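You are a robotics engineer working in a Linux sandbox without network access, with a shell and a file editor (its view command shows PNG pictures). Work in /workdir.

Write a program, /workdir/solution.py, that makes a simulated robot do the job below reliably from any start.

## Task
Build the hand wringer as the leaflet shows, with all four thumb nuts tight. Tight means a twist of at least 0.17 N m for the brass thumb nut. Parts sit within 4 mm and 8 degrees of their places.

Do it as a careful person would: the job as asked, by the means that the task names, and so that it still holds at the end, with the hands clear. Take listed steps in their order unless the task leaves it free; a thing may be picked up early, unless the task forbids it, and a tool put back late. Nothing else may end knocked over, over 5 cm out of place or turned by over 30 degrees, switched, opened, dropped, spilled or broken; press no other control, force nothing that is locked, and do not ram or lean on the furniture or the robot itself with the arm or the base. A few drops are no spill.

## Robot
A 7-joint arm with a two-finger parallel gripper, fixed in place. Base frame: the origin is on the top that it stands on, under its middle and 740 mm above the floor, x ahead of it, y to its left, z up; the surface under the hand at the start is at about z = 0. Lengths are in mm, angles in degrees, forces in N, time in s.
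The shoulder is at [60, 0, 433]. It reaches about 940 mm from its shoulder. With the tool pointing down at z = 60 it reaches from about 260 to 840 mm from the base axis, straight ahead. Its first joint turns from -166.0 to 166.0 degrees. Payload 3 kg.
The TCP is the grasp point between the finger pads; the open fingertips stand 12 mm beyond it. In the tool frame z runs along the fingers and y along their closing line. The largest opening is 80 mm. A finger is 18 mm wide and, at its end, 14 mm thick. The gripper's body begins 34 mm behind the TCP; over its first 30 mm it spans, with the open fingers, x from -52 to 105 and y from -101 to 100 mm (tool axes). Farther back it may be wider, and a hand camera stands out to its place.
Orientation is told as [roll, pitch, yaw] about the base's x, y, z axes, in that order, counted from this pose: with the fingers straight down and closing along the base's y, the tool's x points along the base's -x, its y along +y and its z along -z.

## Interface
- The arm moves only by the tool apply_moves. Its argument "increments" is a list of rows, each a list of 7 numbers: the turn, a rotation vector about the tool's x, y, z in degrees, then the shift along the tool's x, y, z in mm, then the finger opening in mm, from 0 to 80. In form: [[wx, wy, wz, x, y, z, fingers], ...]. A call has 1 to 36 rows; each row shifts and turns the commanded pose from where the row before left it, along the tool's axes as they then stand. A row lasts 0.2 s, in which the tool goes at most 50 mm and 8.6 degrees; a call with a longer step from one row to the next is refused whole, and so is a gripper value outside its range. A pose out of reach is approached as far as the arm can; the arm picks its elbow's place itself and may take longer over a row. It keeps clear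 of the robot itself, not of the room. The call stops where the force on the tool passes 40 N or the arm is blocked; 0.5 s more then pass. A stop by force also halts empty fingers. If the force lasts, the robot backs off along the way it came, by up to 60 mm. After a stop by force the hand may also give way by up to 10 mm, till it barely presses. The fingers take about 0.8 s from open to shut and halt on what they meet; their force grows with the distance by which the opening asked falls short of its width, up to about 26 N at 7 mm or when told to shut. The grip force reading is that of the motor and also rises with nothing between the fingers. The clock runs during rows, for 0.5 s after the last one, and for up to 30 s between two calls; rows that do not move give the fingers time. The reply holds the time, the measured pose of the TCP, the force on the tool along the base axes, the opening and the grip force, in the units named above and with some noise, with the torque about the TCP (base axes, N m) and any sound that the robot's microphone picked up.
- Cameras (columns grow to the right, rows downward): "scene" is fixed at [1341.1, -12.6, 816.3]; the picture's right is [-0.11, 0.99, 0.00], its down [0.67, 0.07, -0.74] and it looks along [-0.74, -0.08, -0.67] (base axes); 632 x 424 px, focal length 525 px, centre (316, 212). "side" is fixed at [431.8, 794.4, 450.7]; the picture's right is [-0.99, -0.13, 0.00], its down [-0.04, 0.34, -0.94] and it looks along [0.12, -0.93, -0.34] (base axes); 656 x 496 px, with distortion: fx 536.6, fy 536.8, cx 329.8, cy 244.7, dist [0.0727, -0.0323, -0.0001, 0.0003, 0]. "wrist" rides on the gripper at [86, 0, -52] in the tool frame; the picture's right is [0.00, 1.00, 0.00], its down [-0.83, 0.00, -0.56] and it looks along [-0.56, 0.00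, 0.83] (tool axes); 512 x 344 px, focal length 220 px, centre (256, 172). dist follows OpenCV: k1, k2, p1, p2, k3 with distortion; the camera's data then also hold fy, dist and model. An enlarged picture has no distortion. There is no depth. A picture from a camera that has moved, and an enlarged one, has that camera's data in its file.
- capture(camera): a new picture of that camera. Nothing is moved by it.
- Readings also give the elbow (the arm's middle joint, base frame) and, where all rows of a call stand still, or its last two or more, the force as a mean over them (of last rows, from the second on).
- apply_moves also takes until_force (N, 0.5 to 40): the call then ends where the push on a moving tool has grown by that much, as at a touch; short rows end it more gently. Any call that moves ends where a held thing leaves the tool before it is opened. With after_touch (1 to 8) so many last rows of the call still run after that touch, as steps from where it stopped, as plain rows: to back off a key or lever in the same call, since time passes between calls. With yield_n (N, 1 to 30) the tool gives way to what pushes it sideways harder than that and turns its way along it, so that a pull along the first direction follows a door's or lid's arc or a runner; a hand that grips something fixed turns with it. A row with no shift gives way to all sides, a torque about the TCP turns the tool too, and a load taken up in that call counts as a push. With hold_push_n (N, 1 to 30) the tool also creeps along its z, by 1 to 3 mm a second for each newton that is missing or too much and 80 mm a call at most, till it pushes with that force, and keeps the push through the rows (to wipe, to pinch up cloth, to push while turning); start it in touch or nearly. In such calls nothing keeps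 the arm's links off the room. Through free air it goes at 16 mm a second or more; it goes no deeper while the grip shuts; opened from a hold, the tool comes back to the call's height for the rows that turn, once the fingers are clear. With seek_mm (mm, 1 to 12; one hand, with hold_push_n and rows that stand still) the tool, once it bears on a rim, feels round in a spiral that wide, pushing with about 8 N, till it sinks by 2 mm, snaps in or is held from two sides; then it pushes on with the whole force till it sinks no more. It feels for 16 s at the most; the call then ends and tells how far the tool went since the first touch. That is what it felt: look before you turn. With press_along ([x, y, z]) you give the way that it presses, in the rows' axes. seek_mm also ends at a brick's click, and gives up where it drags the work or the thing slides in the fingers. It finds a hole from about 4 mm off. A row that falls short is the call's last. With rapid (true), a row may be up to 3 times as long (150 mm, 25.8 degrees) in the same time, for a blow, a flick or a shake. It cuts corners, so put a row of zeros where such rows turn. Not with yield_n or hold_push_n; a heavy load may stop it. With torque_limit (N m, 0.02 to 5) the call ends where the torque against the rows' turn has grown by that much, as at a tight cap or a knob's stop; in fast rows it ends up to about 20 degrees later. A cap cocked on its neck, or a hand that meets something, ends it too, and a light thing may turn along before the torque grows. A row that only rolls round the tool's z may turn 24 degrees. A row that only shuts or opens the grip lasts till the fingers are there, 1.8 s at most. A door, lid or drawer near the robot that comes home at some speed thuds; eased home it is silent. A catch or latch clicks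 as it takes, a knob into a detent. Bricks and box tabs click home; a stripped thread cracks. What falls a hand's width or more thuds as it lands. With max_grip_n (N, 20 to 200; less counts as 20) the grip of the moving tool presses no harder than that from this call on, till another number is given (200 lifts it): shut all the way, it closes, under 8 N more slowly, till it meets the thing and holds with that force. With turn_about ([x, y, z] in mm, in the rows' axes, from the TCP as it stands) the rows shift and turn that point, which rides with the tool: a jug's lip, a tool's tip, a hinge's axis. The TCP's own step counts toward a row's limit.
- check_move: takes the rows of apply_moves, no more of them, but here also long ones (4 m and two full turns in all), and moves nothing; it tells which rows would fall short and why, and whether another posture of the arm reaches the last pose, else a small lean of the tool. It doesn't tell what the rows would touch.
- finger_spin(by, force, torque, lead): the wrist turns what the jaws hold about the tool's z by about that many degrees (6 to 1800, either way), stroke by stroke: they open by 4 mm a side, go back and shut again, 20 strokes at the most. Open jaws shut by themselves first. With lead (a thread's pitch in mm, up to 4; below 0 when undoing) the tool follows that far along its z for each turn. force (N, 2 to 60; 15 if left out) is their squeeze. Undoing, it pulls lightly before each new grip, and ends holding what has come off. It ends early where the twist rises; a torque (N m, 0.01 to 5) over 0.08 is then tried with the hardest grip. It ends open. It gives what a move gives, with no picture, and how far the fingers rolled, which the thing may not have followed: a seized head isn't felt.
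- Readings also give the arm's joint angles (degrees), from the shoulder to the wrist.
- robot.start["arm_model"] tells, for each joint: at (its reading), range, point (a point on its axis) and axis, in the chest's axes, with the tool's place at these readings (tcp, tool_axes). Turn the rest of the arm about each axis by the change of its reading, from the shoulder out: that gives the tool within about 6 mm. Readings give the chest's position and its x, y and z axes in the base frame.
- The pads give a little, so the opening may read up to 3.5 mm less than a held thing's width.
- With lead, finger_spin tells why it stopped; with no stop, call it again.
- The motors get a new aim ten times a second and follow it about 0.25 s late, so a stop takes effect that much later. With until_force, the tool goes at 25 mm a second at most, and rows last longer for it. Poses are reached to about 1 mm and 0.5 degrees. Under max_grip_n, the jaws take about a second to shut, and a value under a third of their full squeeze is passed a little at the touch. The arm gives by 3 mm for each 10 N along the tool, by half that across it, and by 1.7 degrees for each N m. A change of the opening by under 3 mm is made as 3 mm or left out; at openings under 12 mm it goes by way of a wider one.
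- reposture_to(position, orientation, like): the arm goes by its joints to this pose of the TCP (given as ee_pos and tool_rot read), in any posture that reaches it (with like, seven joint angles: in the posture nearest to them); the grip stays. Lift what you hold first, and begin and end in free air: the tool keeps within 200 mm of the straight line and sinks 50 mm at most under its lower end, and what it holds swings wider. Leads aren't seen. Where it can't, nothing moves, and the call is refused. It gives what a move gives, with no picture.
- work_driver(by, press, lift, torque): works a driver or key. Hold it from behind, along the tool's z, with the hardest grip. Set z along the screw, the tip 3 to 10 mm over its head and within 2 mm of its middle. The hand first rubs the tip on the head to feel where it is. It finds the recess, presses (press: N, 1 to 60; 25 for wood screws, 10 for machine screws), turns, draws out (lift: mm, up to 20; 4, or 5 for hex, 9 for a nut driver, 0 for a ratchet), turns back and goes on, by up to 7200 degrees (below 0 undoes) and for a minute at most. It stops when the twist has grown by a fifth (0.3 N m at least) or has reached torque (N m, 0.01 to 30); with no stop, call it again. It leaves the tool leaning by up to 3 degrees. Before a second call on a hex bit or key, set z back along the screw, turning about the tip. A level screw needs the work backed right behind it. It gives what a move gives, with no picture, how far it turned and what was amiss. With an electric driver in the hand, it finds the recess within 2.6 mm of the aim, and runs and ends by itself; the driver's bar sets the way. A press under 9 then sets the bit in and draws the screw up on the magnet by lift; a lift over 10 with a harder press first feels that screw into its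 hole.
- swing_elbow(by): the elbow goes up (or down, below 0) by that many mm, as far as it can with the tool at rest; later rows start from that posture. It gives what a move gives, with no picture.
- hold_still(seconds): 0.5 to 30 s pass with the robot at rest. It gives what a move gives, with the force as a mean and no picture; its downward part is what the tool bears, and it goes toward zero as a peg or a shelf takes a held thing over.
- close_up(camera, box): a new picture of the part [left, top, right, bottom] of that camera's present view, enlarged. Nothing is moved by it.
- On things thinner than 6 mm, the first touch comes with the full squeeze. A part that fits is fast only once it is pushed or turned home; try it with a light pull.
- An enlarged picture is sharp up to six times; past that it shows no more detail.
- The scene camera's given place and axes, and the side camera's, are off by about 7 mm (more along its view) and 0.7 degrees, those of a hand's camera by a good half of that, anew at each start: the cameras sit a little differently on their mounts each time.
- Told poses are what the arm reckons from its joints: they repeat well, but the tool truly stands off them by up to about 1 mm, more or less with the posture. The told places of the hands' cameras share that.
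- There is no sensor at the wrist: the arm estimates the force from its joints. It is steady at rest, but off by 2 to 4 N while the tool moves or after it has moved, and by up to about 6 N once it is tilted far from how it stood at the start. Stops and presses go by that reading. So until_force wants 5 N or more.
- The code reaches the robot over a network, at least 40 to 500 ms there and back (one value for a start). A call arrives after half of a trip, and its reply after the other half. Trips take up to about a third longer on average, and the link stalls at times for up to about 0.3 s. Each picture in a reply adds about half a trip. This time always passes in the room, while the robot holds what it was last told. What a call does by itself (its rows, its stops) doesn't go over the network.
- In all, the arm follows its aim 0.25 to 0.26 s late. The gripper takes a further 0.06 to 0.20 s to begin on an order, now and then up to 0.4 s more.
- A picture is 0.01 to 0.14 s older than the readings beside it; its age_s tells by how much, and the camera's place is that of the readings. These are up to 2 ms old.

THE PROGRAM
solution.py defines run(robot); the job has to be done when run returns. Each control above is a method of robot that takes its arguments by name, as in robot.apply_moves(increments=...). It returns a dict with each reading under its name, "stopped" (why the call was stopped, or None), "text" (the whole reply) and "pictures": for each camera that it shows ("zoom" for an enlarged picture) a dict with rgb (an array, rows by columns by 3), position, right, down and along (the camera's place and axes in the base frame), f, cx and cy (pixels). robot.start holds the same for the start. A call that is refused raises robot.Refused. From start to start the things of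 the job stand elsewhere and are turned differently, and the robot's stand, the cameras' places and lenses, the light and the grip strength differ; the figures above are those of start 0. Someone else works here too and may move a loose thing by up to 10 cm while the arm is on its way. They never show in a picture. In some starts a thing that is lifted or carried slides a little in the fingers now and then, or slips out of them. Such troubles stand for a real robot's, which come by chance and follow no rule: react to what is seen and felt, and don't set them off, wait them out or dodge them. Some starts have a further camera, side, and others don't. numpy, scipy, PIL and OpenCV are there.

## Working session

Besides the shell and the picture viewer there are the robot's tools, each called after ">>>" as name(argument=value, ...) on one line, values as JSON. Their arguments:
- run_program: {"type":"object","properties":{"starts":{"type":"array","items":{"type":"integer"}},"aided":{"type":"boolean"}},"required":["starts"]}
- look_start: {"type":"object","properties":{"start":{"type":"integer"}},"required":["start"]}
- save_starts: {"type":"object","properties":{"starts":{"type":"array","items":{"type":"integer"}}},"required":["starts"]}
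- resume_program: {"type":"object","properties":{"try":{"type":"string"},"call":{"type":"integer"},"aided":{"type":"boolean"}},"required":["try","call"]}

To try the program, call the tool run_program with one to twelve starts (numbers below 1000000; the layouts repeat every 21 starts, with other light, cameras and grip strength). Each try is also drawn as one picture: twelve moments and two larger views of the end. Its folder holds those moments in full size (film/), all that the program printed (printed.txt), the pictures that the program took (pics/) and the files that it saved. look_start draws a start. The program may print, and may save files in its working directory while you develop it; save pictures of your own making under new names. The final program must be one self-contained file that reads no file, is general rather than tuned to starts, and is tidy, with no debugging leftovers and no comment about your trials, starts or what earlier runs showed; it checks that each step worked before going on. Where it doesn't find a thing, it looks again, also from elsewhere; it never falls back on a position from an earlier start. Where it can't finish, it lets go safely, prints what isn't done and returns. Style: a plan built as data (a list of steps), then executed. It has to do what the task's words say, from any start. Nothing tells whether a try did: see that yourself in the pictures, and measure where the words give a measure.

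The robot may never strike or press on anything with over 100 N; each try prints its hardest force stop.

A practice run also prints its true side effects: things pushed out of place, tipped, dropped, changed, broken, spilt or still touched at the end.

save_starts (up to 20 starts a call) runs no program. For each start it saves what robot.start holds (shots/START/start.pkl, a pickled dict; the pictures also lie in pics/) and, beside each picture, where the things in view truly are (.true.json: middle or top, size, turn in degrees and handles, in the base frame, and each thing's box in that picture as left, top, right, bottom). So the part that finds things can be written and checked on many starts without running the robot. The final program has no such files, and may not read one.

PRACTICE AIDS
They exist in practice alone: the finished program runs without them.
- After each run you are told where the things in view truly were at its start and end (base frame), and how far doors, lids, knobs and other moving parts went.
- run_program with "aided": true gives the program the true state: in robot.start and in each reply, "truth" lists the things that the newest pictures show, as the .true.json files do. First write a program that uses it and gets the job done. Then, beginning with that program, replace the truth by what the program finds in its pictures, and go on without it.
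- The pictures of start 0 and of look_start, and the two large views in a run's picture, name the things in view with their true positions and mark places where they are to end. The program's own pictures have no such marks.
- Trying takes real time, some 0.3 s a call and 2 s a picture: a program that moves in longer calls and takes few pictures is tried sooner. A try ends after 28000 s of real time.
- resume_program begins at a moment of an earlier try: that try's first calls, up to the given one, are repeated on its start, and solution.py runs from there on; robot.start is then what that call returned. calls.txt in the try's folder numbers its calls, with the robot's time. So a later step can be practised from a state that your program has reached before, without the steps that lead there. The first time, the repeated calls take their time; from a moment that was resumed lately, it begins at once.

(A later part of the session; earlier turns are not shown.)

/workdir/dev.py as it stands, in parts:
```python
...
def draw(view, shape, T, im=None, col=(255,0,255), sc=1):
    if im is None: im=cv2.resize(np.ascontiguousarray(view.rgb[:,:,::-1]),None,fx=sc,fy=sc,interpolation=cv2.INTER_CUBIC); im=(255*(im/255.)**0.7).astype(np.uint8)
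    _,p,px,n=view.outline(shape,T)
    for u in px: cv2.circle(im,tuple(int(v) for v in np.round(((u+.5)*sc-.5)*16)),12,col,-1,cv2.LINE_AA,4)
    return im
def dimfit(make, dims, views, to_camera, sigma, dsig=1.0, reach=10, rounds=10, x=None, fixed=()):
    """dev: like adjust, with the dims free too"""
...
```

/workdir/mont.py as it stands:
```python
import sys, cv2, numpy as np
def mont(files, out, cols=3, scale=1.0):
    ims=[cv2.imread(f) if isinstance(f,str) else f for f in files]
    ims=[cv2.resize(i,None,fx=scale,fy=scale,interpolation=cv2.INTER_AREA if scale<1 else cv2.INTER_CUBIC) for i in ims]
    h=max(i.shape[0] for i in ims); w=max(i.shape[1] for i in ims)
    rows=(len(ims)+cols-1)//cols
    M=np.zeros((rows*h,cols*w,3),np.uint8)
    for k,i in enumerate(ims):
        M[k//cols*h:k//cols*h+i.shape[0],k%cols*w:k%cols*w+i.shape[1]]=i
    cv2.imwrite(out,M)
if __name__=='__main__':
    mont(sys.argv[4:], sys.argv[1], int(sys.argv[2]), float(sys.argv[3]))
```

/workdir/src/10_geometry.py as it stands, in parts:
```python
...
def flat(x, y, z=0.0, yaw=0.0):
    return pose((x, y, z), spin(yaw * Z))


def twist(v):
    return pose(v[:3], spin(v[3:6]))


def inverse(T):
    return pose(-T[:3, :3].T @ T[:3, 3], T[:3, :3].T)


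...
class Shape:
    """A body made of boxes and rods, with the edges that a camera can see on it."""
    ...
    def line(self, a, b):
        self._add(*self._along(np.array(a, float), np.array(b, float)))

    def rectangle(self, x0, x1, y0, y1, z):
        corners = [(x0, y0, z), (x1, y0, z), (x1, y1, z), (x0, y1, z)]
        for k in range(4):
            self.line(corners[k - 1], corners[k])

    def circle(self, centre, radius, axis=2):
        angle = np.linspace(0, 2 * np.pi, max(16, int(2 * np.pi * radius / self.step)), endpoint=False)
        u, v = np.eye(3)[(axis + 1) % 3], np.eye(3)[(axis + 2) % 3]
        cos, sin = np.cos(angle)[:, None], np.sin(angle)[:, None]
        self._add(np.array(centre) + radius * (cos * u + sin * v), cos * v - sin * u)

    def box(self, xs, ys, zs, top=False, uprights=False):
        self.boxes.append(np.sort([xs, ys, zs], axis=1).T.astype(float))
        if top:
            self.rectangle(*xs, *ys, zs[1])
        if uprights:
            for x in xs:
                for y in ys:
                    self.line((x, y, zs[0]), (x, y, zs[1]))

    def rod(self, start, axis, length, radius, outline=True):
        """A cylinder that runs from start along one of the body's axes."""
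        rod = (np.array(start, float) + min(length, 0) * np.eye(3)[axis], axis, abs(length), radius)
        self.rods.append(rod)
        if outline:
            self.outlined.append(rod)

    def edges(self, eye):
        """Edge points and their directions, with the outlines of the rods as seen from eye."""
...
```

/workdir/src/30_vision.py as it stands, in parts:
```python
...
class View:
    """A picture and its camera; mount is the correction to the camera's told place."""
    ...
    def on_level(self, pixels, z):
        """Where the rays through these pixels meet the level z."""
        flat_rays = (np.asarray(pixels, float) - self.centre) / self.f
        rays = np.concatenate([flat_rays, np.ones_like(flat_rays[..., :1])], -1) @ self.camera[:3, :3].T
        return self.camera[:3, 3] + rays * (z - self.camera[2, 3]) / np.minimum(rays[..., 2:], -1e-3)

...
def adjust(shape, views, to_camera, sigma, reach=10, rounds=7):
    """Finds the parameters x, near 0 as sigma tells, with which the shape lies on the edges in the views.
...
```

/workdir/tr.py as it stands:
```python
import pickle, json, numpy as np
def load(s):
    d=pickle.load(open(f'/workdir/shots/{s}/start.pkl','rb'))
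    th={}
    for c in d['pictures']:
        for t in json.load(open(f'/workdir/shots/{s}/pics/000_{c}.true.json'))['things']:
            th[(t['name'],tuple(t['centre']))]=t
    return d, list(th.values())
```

View /workdir/v/b.png

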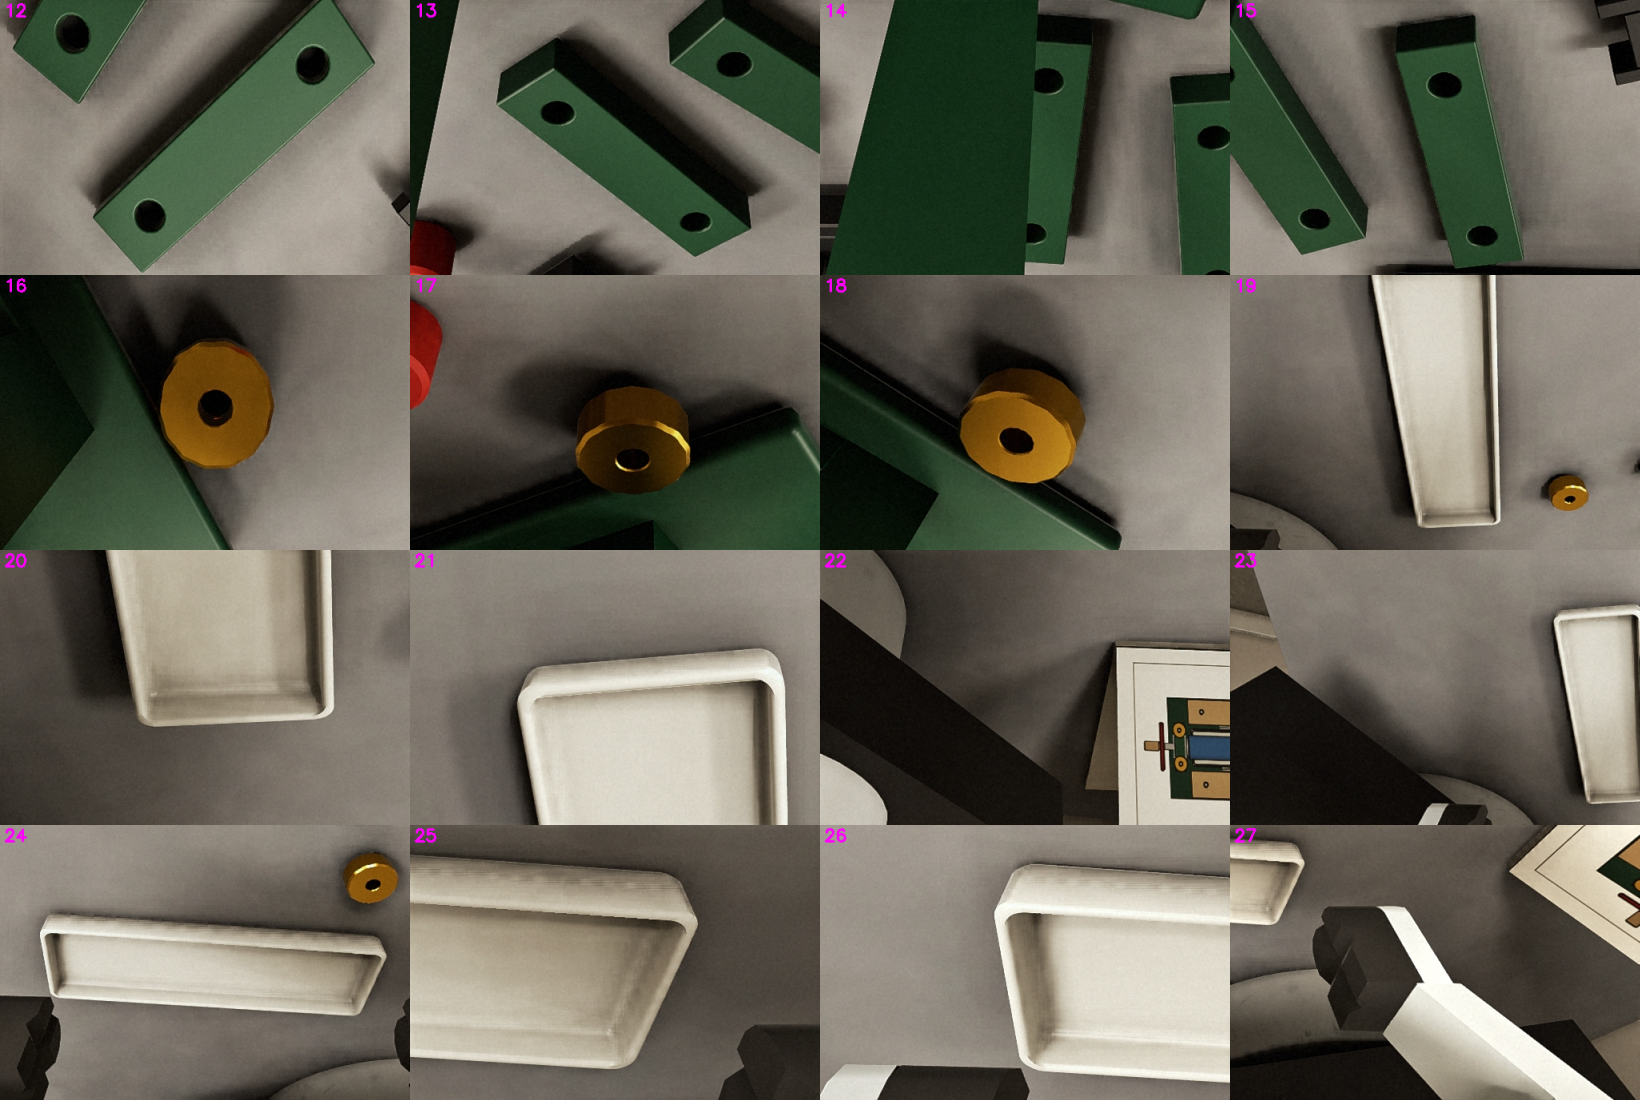

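View /workdir/v/a.png

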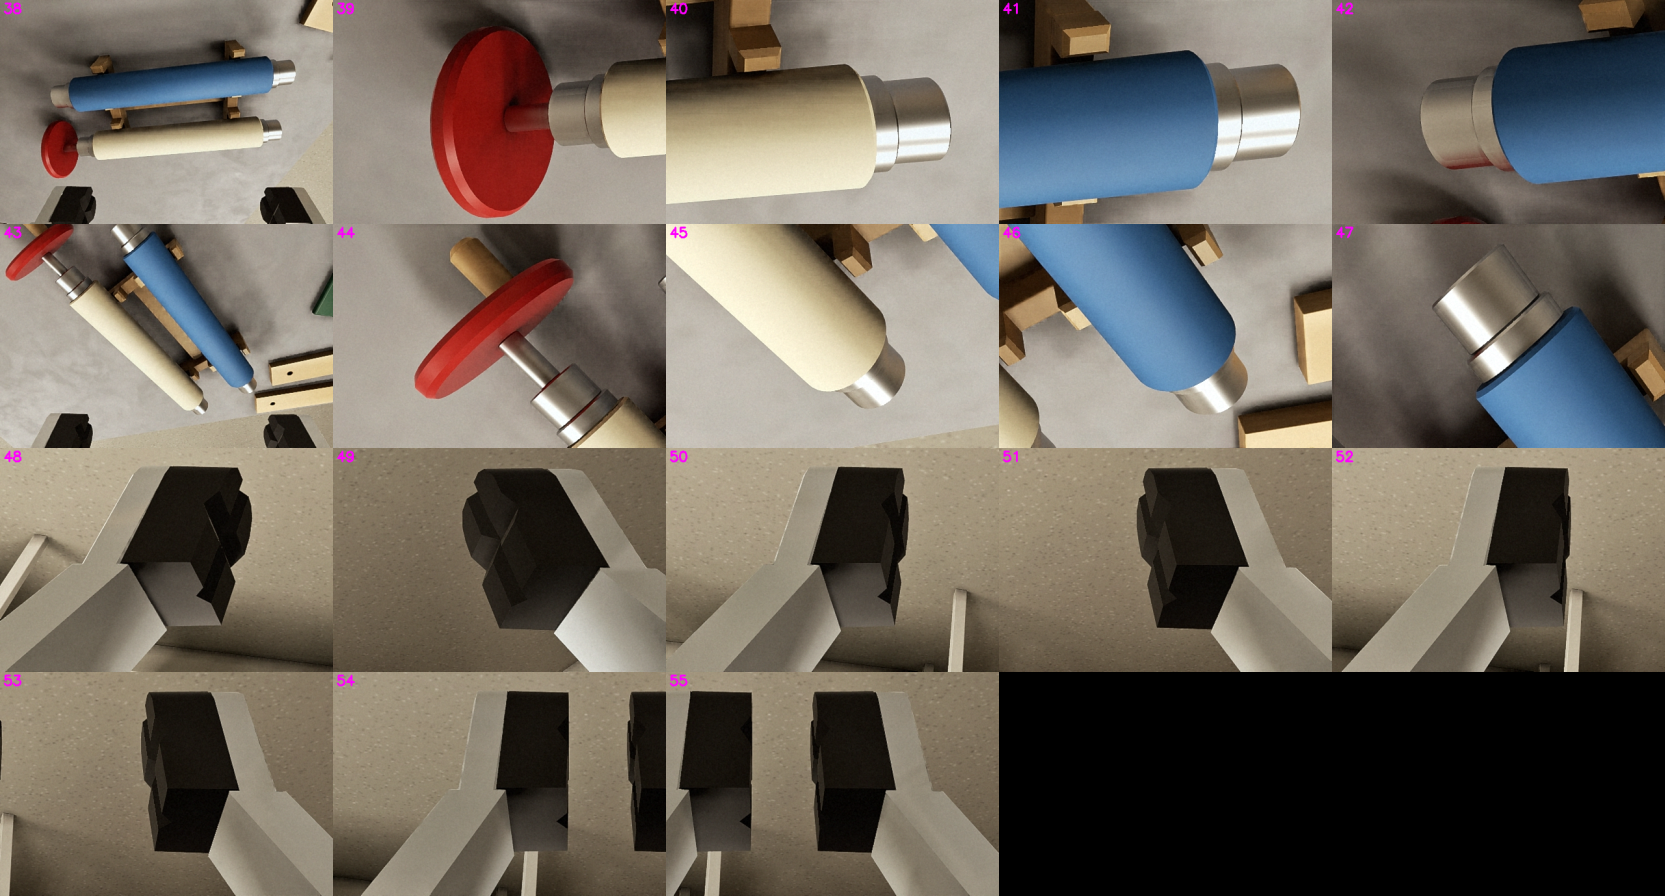

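```bash
cd /workdir && cat > f3.py <<'EOF'
from dev import *
from tr import load
L=pickle.load(open('runs/008_start0/log.pkl','rb'))
M0=twist([-3.2,-1.2,6.6,.09,-.5,.09])
def fit(name,make,D,idx,T0,reach=14,sig=(2,2,.3,.01,.01,2),show=True,fixed=(),dsig=1.0,grp=None,jit=.4):
    views=[View(L[i]['pic'],M0) for i in idx]
    n=len(idx); grp=grp or list(range(n)); ng=max(grp)+1
    def tc(x,k):
        g=grp[k]; return inverse(views[k].camera@twist(np.r_[x[6+3*g:9+3*g],0,0,0]))@T0@twist(x[:6])
    s=list(sig)+[jit]*3*ng
    x,_,_=adjust(make(**D),views,tc,s,reach=3*reach,rounds=8)
    x,sh=dimfit(make,D,views,tc,s,reach=reach,x=x,fixed=fixed,dsig=dsig)
    print(name,x[:6],x[6:])
    return [draw(views[k],sh,tc(x,k)) for k in range(n)]
def lower(xo,xi,yf,zf,yw,zw,c,cw):
    s=Shape(1.0)
    for a in (-1,1):
        s.box((a*xi,a*xo),(-yf,yf),(0,zf-c),uprights=True); s.box((a*xi,a*(xo-c)),(-yf,yf),(zf-c-1,zf),top=True)
        s.line((a*xo,-yf,zf-c),(a*xo,yf,zf-c)); s.line((a*xi,-yw,zw-cw),(a*xi,yw,zw-cw)); s.line((a*xo,-yf,0),(a*xo,yf,0))
    s.box((-xi,xi),(-yw,yw),(0,zw-cw),uprights=True); s.box((-xi+cw,xi-cw),(-yw,yw),(zw-cw-1,zw),top=True)
    return s
def upper(xo,xi,yf,zf,yw,zw,rs,zs,rt):
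    s=Shape(1.0)
    for a in (-1,1):
        s.box((a*xi,a*xo),(-yf,yf),(0,zf),top=True,uprights=True); s.line((a*xo,-yf,0),(a*xo,yf,0))
    s.box((-xi,xi),(-yw,yw),(0,zw),top=True,uprights=True)
    s.rod((0,0,zw),2,zs-zw-1.5,rs); s.circle((0,0,zs),rt)
    return s
def buffer(r,h,c,rh,rc,zh):
    s=Shape(1.0); s.rod((0,0,1),2,h-c-1,r); s.circle((0,0,h-c),r); s.circle((0,0,h),r-c); s.circle((0,0,h),rc); return s
def yoke(x,y,h,yh,rh):
    s=Shape(1.5); s.box((-x,x),(-y,y),(0,h),top=True,uprights=True)
    for a in (-1,1): s.circle((0,a*yh,h),rh)
    return s
def nut(r,h,c,rh):
    s=Shape(1.0); s.rod((0,0,1),2,h-c-1,r); s.circle((0,0,h-c),r); s.circle((0,0,h),r-c); s.circle((0,0,h),rh); return s
if __name__=='__main__':
    d,th=load(0)
    for t in th: print(t['name'],t['centre'],t['size'],t.get('turn'))
EOF
python3 f3.py; python3 -c "
import json;print(json.load(open('/workdir/shots/0/pics/000_scene.true.json'))['things'][:3])"
```

```text
wringer frame [528.0, -207.0, 75.0] [264.0, 150.0, 150.0] None
drip tray [248.0, 60.0, 7.0] [184.0, 56.0, 14.0] None
crank roller [790.0, -441.0, 40.0] [295.0, 72.0, 72.0] None
top roller [735.0, -387.0, 40.0] [238.0, 36.0, 36.0] None
lower block [543.0, 64.0, 7.0] [23.0, 34.0, 14.0] None
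upper block [551.0, -76.0, 11.0] [23.0, 34.0, 22.0] None
rubber buffer [460.0, 1.0, 8.0] [18.0, 18.0, 16.0] None
cheek yoke [404.0, -39.0, 5.0] [18.0, 72.0, 10.0] None
feed board [765.0, -137.0, 5.0] [190.0, 38.0, 10.0] None
lower block [498.0, 98.0, 7.0] [23.0, 34.0, 14.0] None
upper block [423.0, 21.0, 11.0] [23.0, 34.0, 22.0] None
rubber buffer [457.0, 137.0, 8.0] [18.0, 18.0, 16.0] None
cheek yoke [362.0, -58.0, 5.0] [18.0, 72.0, 10.0] None
feed board [702.0, -166.0, 5.0] [190.0, 38.0, 10.0] None
brass thumb nut [345.0, -117.0, 7.0] [23.0, 23.0, 14.0] None
brass thumb nut [283.0, -34.0, 7.0] [23.0, 23.0, 14.0] None
[{'name': 'wringer frame', 'centre': [528.0, -207.0, 75.0], 'size': [264.0, 150.0, 150.0], 'yaw': 136.0, 'tilt': 0, 'foot_top_z': [0.0, 150.0], 'box': [201, 153, 337, 280]}, {'name': 'drip tray', 'centre': [248.0, 60.0, 7.0], 'size': [184.0, 56.0, 14.0], 'yaw': -115.0, 'tilt': 0, 'foot_top_z': [0.0, 14.0], 'box': [356, 145, 430, 182]}, {'name': 'crank roller', 'centre': [790.0, -441.0, 40.0], 'size': [295.0, 72.0, 72.0], 'yaw': -113.0, 'tilt': 0, 'foot_top_z': [4.0, 76.0], 'box': [57, 264, 185, 346]}]
```

```bash
cd /workdir && cat > f4.py <<'EOF'
from f3 import *
ims=[]
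ims+=fit('lower',lower,dict(xo=11.4,xi=7.4,yf=17,zf=10,yw=12,zw=14,c=.8,cw=.8),[0,1,2,3],flat(543,64,0,124))
ims+=fit('upper',upper,dict(xo=11.4,xi=7.4,yf=17,zf=14,yw=12,zw=12,rs=3,zs=22,rt=2.3),[4,5,6,7],flat(423,21,0,136))
ims+=fit('buffer',buffer,dict(r=9,h=16,c=1,rh=3.4,rc=4.4,zh=15),[8,9,10,11],flat(457,137,0,0),sig=(2,2,.3,.01,.01,.01))
ims+=fit('yoke',yoke,dict(x=9,y=36,h=10,yh=25,rh=3.5),[12,13,15],flat(404,-39,0,-140))
mont(ims,'v/a.png',4,.8)
EOF
python3 f4.py
```

```text
xo=11.44(0.03) xi=7.41(0.02) yf=16.93(0.04) zf=10.45(0.07) yw=11.98(0.03) zw=13.75(0.08) c=-0.01(0.03) cw=-0.45(0.03)
[(0.8, 0.63), (0.87, 0.59), (0.64, 0.55), (0.94, 0.48)]
lower [-0.16 -1.77  0.04 -0.    0.    0.23] [ 0.1   0.15 -0.28 -0.02 -0.18  0.24  0.05  0.03 -0.   -0.06 -0.01  0.12]
xo=11.40(0.03) xi=7.55(0.02) yf=16.99(0.04) zf=12.86(0.09) yw=12.01(0.03) zw=12.88(0.09) rs=2.93(0.04) zs=21.40(0.11) rt=2.24(0.04)
[(0.61, 0.86), (0.63, 0.56), (0.68, 0.58), (0.73, 0.51)]
upper [ 0.09 -1.9   0.21 -0.    0.   -0.22] [-0.05 -0.36 -0.25 -0.17 -0.11 -0.06 -0.22 -0.27  0.25  0.03 -0.09 -0.06]
r=9.48(0.02) h=15.58(0.39) c=1.20(0.02) rh=3.40(1.00) rc=4.46(0.03) zh=15.00(1.00)
[(0.84, 0.28), (0.88, 0.45), (0.86, 0.43), (0.88, 0.37)]
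buffer [ 0.78  0.87 -0.04  0.    0.    0.  ] [ 0.07 -0.06  0.21  0.06  0.06 -0.02  0.08 -0.01 -0.08 -0.11  0.09 -0.13]
x=8.80(0.04) y=35.91(0.08) h=9.97(0.44) yh=24.97(0.08) rh=3.72(0.05)
[(0.98, 0.33), (0.98, 0.39), (0.93, 0.45)]
yoke [-1.82  0.72 -0.   -0.   -0.    0.21] [-0.08 -0.24  0.03  0.11  0.02 -0.11  0.24  0.06 -0.05]
```

View /workdir/v/a.png

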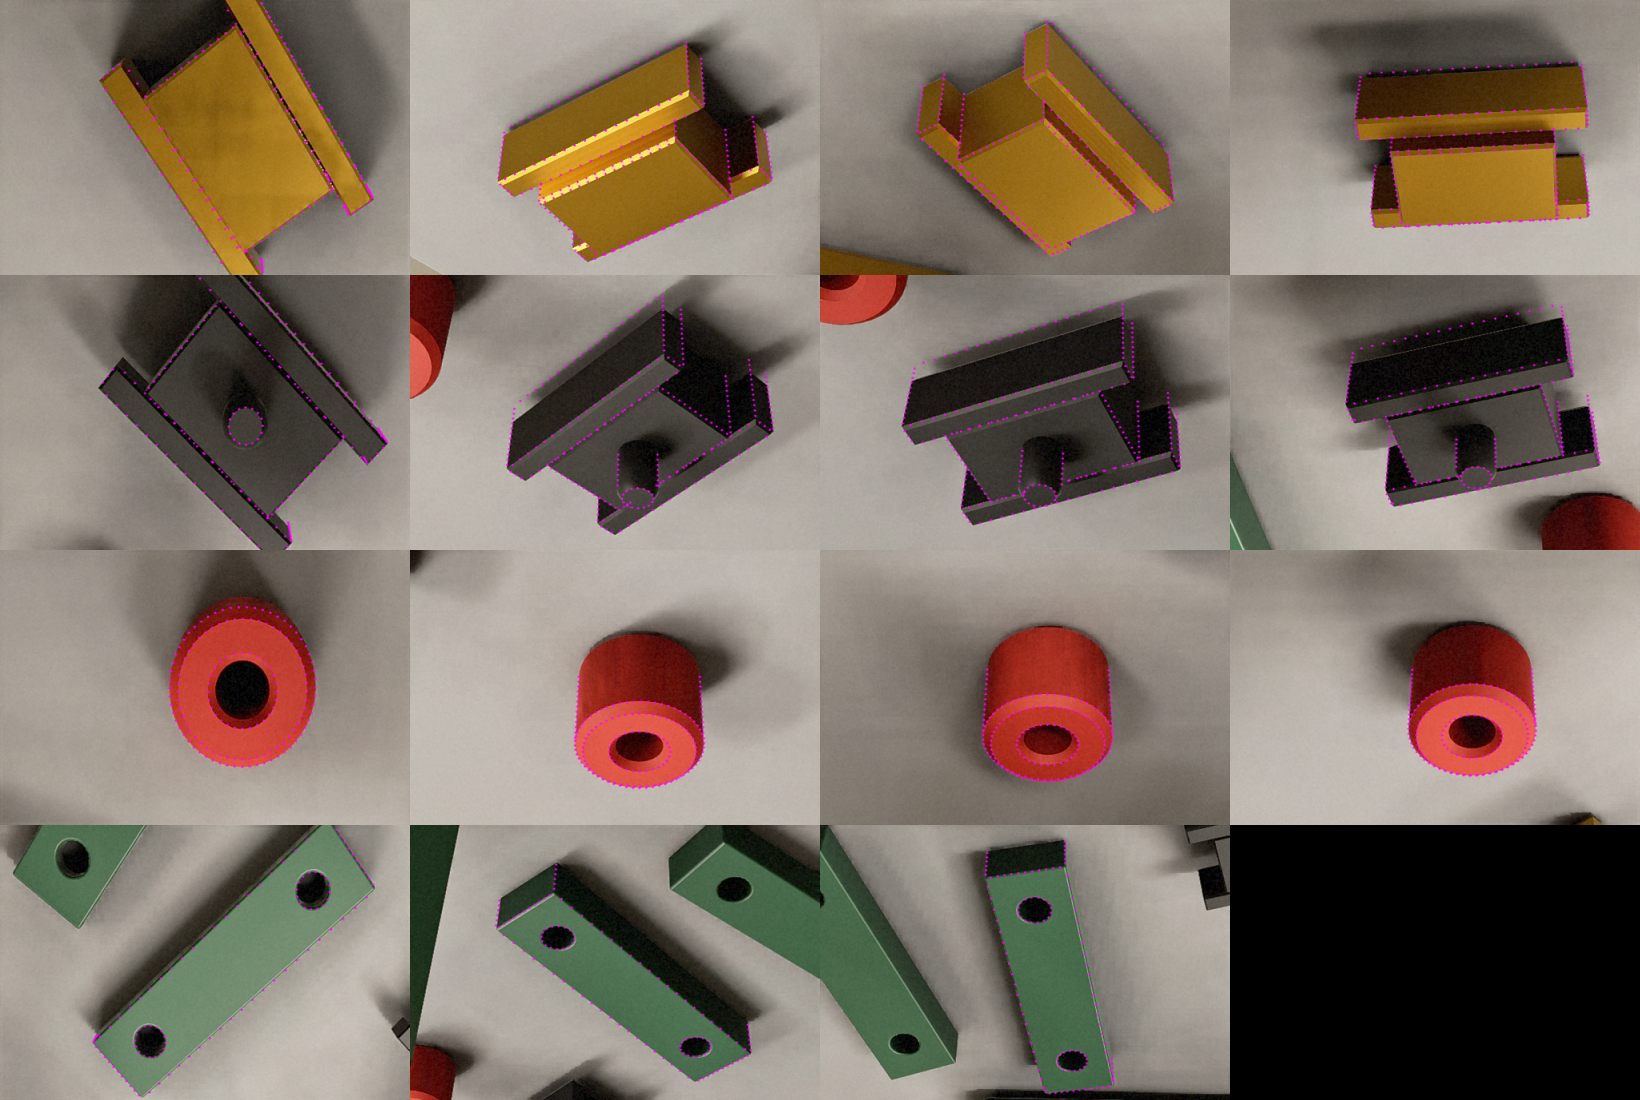

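```bash
cd /workdir && cat > /tmp/v.py <<'EOF'
from dev import *
L=pickle.load(open('runs/008_start0/log.pkl','rb'))
ims=[]
for i,g in ((1,.8),(2,.8),(5,.4),(6,.4)):
    im=L[i]['pic']['rgb'][::-1,::-1,::-1]/255.
    ims.append((255*np.clip(im**g*(1.0 if g>.5 else 1.25),0,1)).astype(np.uint8)[10:320,60:470])
mont(ims,'v/a.png',2,2)
EOF
PYTHONPATH=. python3 /tmp/v.py
```

```text
Traceback (most recent call last):
  File "/tmp/v.py", line 1, in <module>
    from dev import *
  File "/workdir/dev.py", line 2, in <module>
    for _f in ('10_geometry','30_vision'): exec(open(f'/workdir/src/{_f}.py').read())
                                           ~~~~^^^^^^^^^^^^^^^^^^^^^^^^^^^^^^^^^^^^^^
  File "<string>", line 1, in <module>
ModuleNotFoundError: No module named 'cv2'
```

View /workdir/v/a.png

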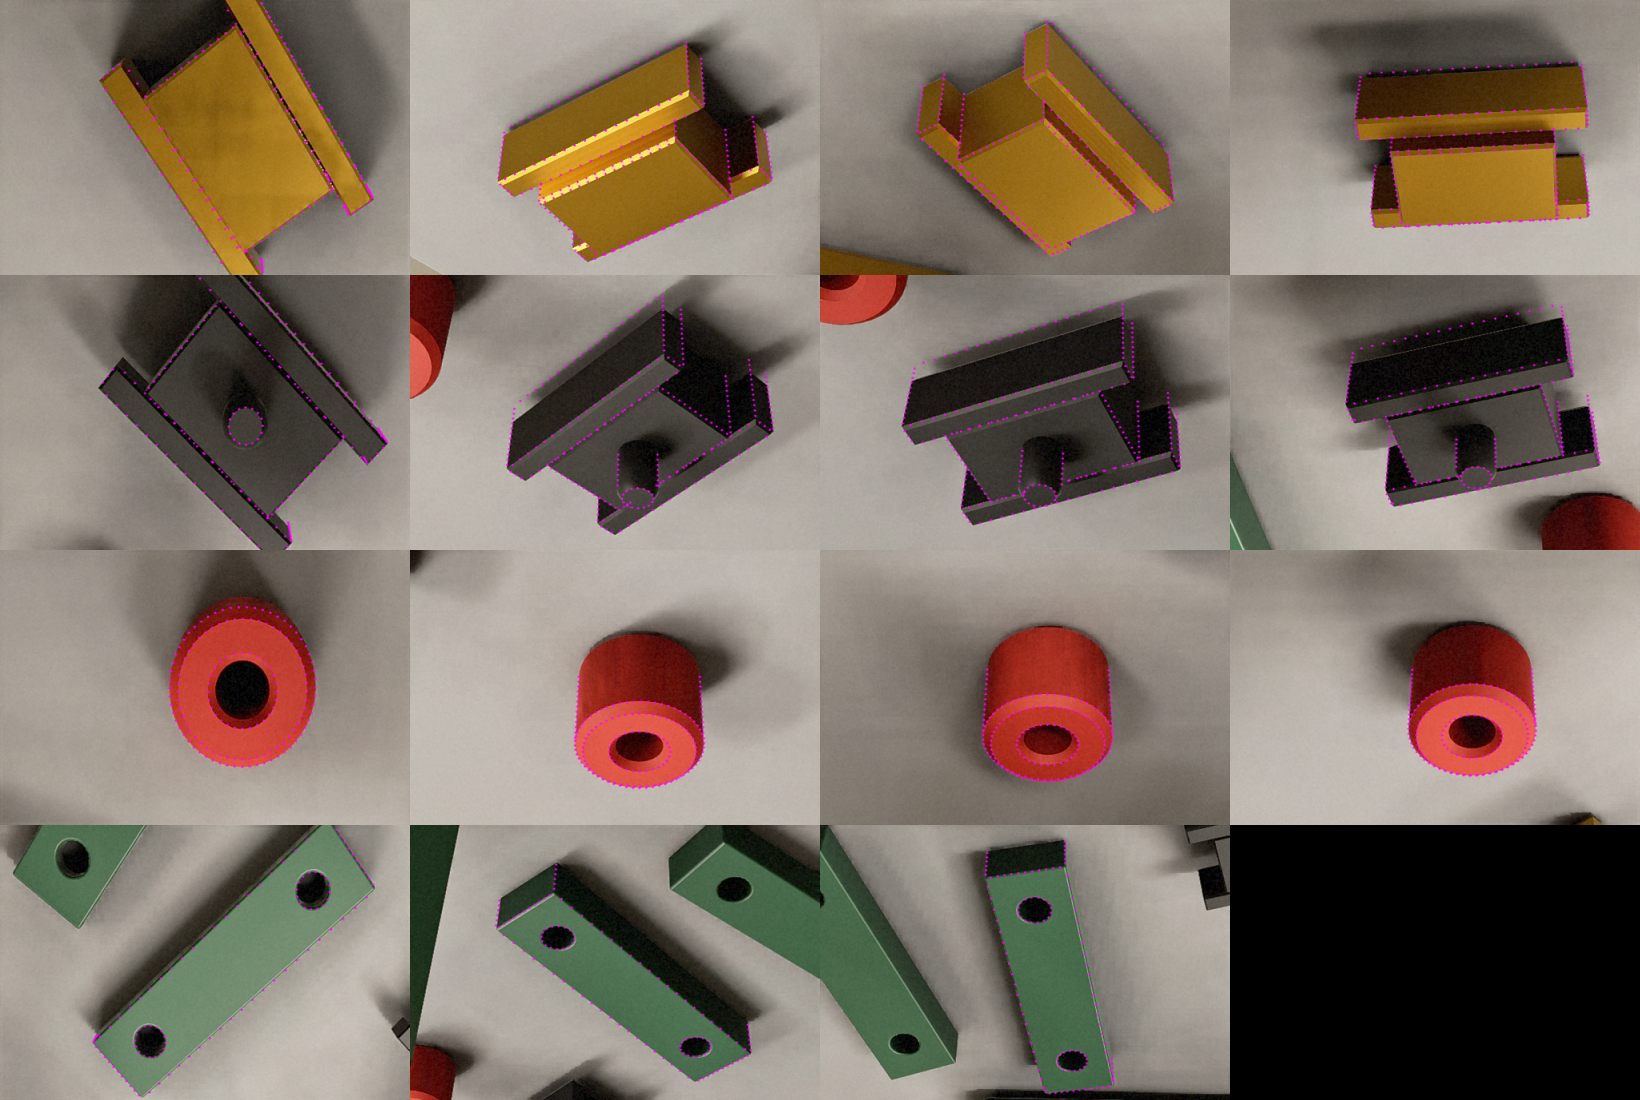

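```bash
cd /workdir && cp /tmp/v.py t_v.py && python3 t_v.py && python3 mont.py v/a.png 1 0.8 v/a.png
```

```text
(no output)
```

View /workdir/v/a.png

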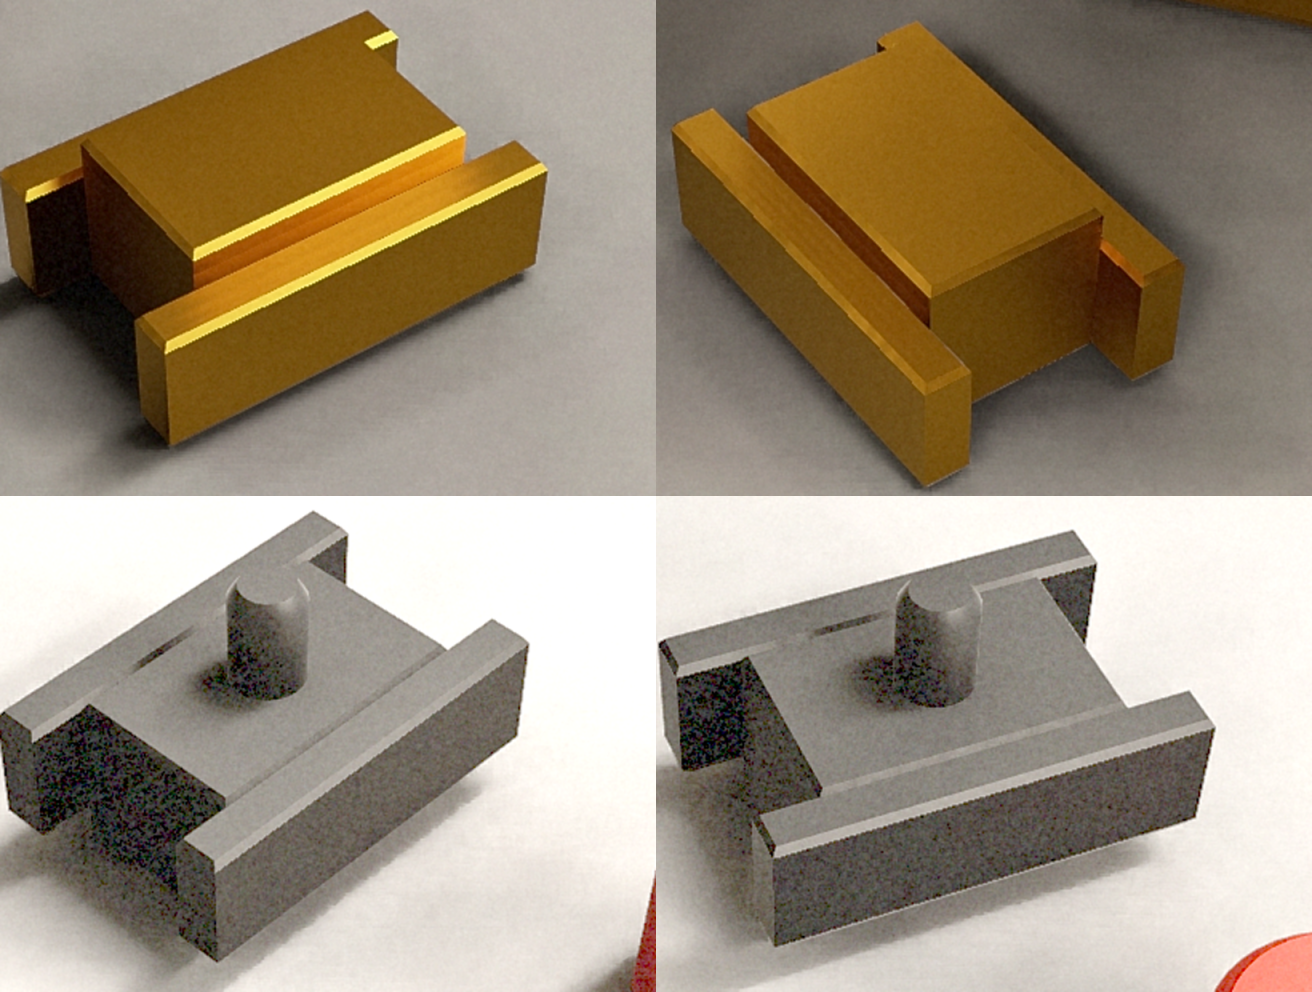

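```bash
cd /workdir && python3 - <<'EOF'
import re
s=open('src/10_geometry.py').read()
old=s[s.index('    def box(self'):s.index('    def rod(self')]
new='''    def box(self, xs, ys, zs, top=False, uprights=False):
        self.boxes.append(np.sort([xs, ys, zs], axis=1).T.astype(float))
        if top:
            self.rectangle(*xs, *ys, zs[1])
        if uprights:
            for x in xs:
                for y in ys:
                    self.line((x, y, zs[0]), (x, y, zs[1]))

    def bar(self, xs, ys, zs, chamfer):
        """A box whose upper and lower edges are chamfered."""
        (x0, x1), (y0, y1), c = sorted(xs), sorted(ys), chamfer
        self.box(xs, ys, (zs[0] + c, zs[1] - c), top=True, uprights=True)
        self.box((x0 + c, x1 - c), (y0 + c, y1 - c), zs, top=True)
        self.rectangle(x0, x1, y0, y1, zs[0] + c)

'''
open('src/10_geometry.py','w').write(s.replace(old,new))
EOF
cat > f4.py <<'EOF'
from f3 import *
def lower(xo,xi,yf,zf,yw,zw,c):
    s=Shape(1.0)
    for a in (-1,1): s.bar((a*xi,a*xo),(-yf,yf),(0,zf),c)
    s.bar((-xi,xi),(-yw,yw),(0,zw),c)
    return s
def upper(xo,xi,yf,z0,zf,yw,zw,rs,zs,rt,c):
    s=Shape(1.0)
    for a in (-1,1): s.bar((a*xi,a*xo),(-yf,yf),(z0,zf),c)
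    s.bar((-xi,xi),(-yw,yw),(0,zw),c)
    s.rod((0,0,zw),2,zs-zw-1.5,rs); s.circle((0,0,zs),rt)
    return s
def board(x,y,h,xh,rh):
    s=Shape(2); s.box((-x,x),(-y,y),(0,h),top=True,uprights=True)
    for a in (-1,1): s.circle((a*xh,0,h),rh)
    return s
def tray(x,y,h,xi,yi):
    s=Shape(2)
    for a in (-1,1):
        s.box((a*xi,a*x),(-y,y),(0,h-1)); s.box((-x,x),(a*yi,a*y),(0,h-1))
        s.line((a*x,-y+6,h-1),(a*x,y-6,h-1)); s.line((-x+6,a*y,h-1),(x-6,a*y,h-1))
        s.line((a*xi,-y+6,h-.5),(a*xi,y-6,h-.5)); s.line((-x+6,a*yi,h-.5),(x-6,a*yi,h-.5))
        s.line((a*x,-y+6,1),(a*x,y-6,1)); s.line((-x+6,a*y,1),(x-6,a*y,1))
    return s
def roller(xb,rb,c,xc,rc,xj,rj,**k):
    s=Shape(1.5)
    s.rod((-xb+c,0,0),0,2*xb-2*c,rb)
    for a in (-1,1):
        s.circle((a*(xb-c),0,0),rb,0)
        s.rod((a*xb,0,0),0,a*(xc-xb),rc); s.circle((a*xc,0,0),rc,0)
        s.rod((a*xc,0,0),0,a*(xj-xc),rj); s.circle((a*xj,0,0),rj,0)
    if k:
        s.rod((xj,0,0),0,k['xw']-xj,k['rs']); s.rod((k['xw']+2,0,0),0,k['tw']-4,k['rw'])
        s.circle((k['xw']+k['cw'],0,0),k['rw'],0); s.circle((k['xw']+k['tw']-k['cw'],0,0),k['rw'],0); s.circle((k['xw'],0,0),k['rw']-k['cw'],0)
        s.rod((k['xw']+k['tw'],0,k['zh']),0,k['lh'],k['rh'])
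    return s
ims=[]
if sys.argv[1]=='a':
    ims+=fit('lower',lower,dict(xo=11.4,xi=7.4,yf=17,zf=11,yw=12,zw=14,c=.8),[0,1,2,3],flat(544.5,64.9,0,124.2),reach=5)[1:3]
    ims+=fit('upper',upper,dict(xo=11.4,xi=7.4,yf=17,z0=3,zf=14,yw=12,zw=14,rs=3,zs=22,rt=2.3,c=.8),[4,5,6,7],flat(424.3,22.4,0,135.8),reach=5)[1:3]
    v=View(L[16]['pic'],M0); p=v.on_level([215/.8,(405-275)/.8],14); print(p)
    ims+=fit('nut',nut,dict(r=11.4,h=14,c=1,rh=3.2),[16,17,18],flat(p[0],p[1],0,0),sig=(2,2,.3,.01,.01,.01))[:2]
    ims+=fit('tray',tray,dict(x=92,y=28,h=14,xi=89.5,yi=25.5),[19,20,21,24,25,26],flat(249,61,0,-115),grp=[0,0,0,1,1,1])
    ims+=fit('board',board,dict(x=95,y=19,h=10,xh=70,rh=4),list(range(29,38)),flat(703,-165,0,137),grp=[0,0,0,1,1,1,2,2,2])[:6]
else:
    ims+=fit('top',roller,dict(xb=97,rb=18,c=1.5,xc=104.5,rc=15,xj=119,rj=12),[38,41,42,43,46,47],flat(736,-386,40,-113),grp=[0,0,0,1,1,1],sig=(2,2,1,.01,.3,2),reach=20)
    c=np.array([790,-441])-28.5*np.array([np.cos(np.radians(-113)),np.sin(np.radians(-113))])
    ims+=fit('crank',roller,dict(xb=97,rb=18,c=1.5,xc=104.5,rc=15,xj=119,rj=12,xw=140,tw=10,cw=1.5,rw=36,rs=5,zh=-24,lh=26,rh=7),[38,39,40,43,44,45],flat(*c,40,-113),grp=[0,0,0,1,1,1],sig=(2,2,1,.01,.3,2),reach=20,fixed=('lh',))
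mont(ims,'v/a.png',4,.8)
EOF
python3 f4.py a; cp v/a.png v/b.png; python3 f4.py b
```

```text
xo=11.44(0.03) xi=7.50(0.02) yf=17.01(0.03) zf=10.31(0.06) yw=12.04(0.03) zw=13.23(0.06) c=0.44(0.01)
[(0.84, 0.55), (0.84, 0.5), (0.78, 0.51), (0.78, 0.58)]
lower [-0.04 -0.06  0.41  0.   -0.    0.06] [ 0.12 -0.15  0.07  0.   -0.44  0.03 -0.06 -0.28  0.05 -0.02 -0.24 -0.02]
xo=11.43(0.03) xi=7.50(0.02) yf=16.99(0.03) z0=3.26(0.20) zf=13.40(0.19) yw=12.02(0.03) zw=13.44(0.19) rs=2.93(0.04) zs=21.52(0.20) rt=2.23(0.04) c=0.40(0.01)
[(0.75, 0.45), (0.76, 0.44), (0.82, 0.47), (0.87, 0.48)]
upper [ 0.05 -0.01  0.14 -0.   -0.    0.04] [ 0.03 -0.39 -0.27 -0.18 -0.06 -0.09 -0.23 -0.23  0.2   0.07 -0.03 -0.  ]
[509.06 -22.01  14.  ]
r=11.85(0.04) h=14.02(0.51) c=0.80(0.04) rh=3.48(0.05)
[(0.83, 0.59), (0.88, 0.57), (0.81, 0.63)]
nut [ 0.33  0.    0.   -0.   -0.    0.  ] [ 0.05 -0.2  -0.11  0.26  0.08  0.01  0.01 -0.05 -0.02]
x=91.42(0.16) y=27.22(0.09) h=14.99(0.15) xi=88.62(0.16) yi=26.15(0.07)
[(0.61, 0.8), (0.8, 0.88), (0.72, 0.69), (0.83, 0.56), (0.7, 0.56), (0.77, 0.66)]
tray [-0.16  0.2  -0.19 -0.   -0.   -0.33] [ 0.21  0.19 -0.2  -0.08  0.22  0.05]
x=94.56(0.22) y=18.84(0.05) h=10.39(0.53) xh=69.79(0.17) rh=4.10(0.04)
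[(0.99, 0.29), (0.99, 0.29), (0.99, 0.34), (0.99, 0.25), (0.99, 0.27), (0.99, 0.29), (0.98, 0.23), (0.99, 0.38), (0.99, 0.34)]
board [-0.26 -0.37  0.04  0.   -0.   -0.12] [-0.03 -0.39  0.05  0.02 -0.13  0.05  0.29  0.1  -0.32]
xb=97.16(0.72) rb=18.00(0.06) c=1.34(0.72) xc=103.93(0.30) rc=13.86(0.07) xj=118.42(0.34) rj=12.01(0.05)
[(0.88, 0.41), (0.87, 0.48), (0.9, 0.4), (0.81, 0.4), (0.88, 0.31), (0.63, 0.67)]
top [-0.72  0.71  0.06  0.    0.06 -0.45] [ 0.11 -0.03 -0.08 -0.12 -0.12 -0.01]
xb=97.15(0.72) rb=17.98(0.06) c=1.35(0.72) xc=103.58(0.27) rc=13.96(0.08) xj=118.43(0.31) rj=11.96(0.06) xw=139.92(0.36) tw=8.06(0.07) cw=2.01(0.04) rw=35.93(0.10) rs=4.99(0.09) zh=-25.63(0.30) rh=6.95(0.13)
[(0.88, 0.45), (0.84, 0.46), (0.86, 0.37), (0.75, 0.42), (0.74, 0.33), (0.88, 0.29)]
crank [-1.15  1.43  0.19 -0.    0.1  -0.44] [ 0.15 -0.02  0.02 -0.06 -0.17 -0.1 ]
```

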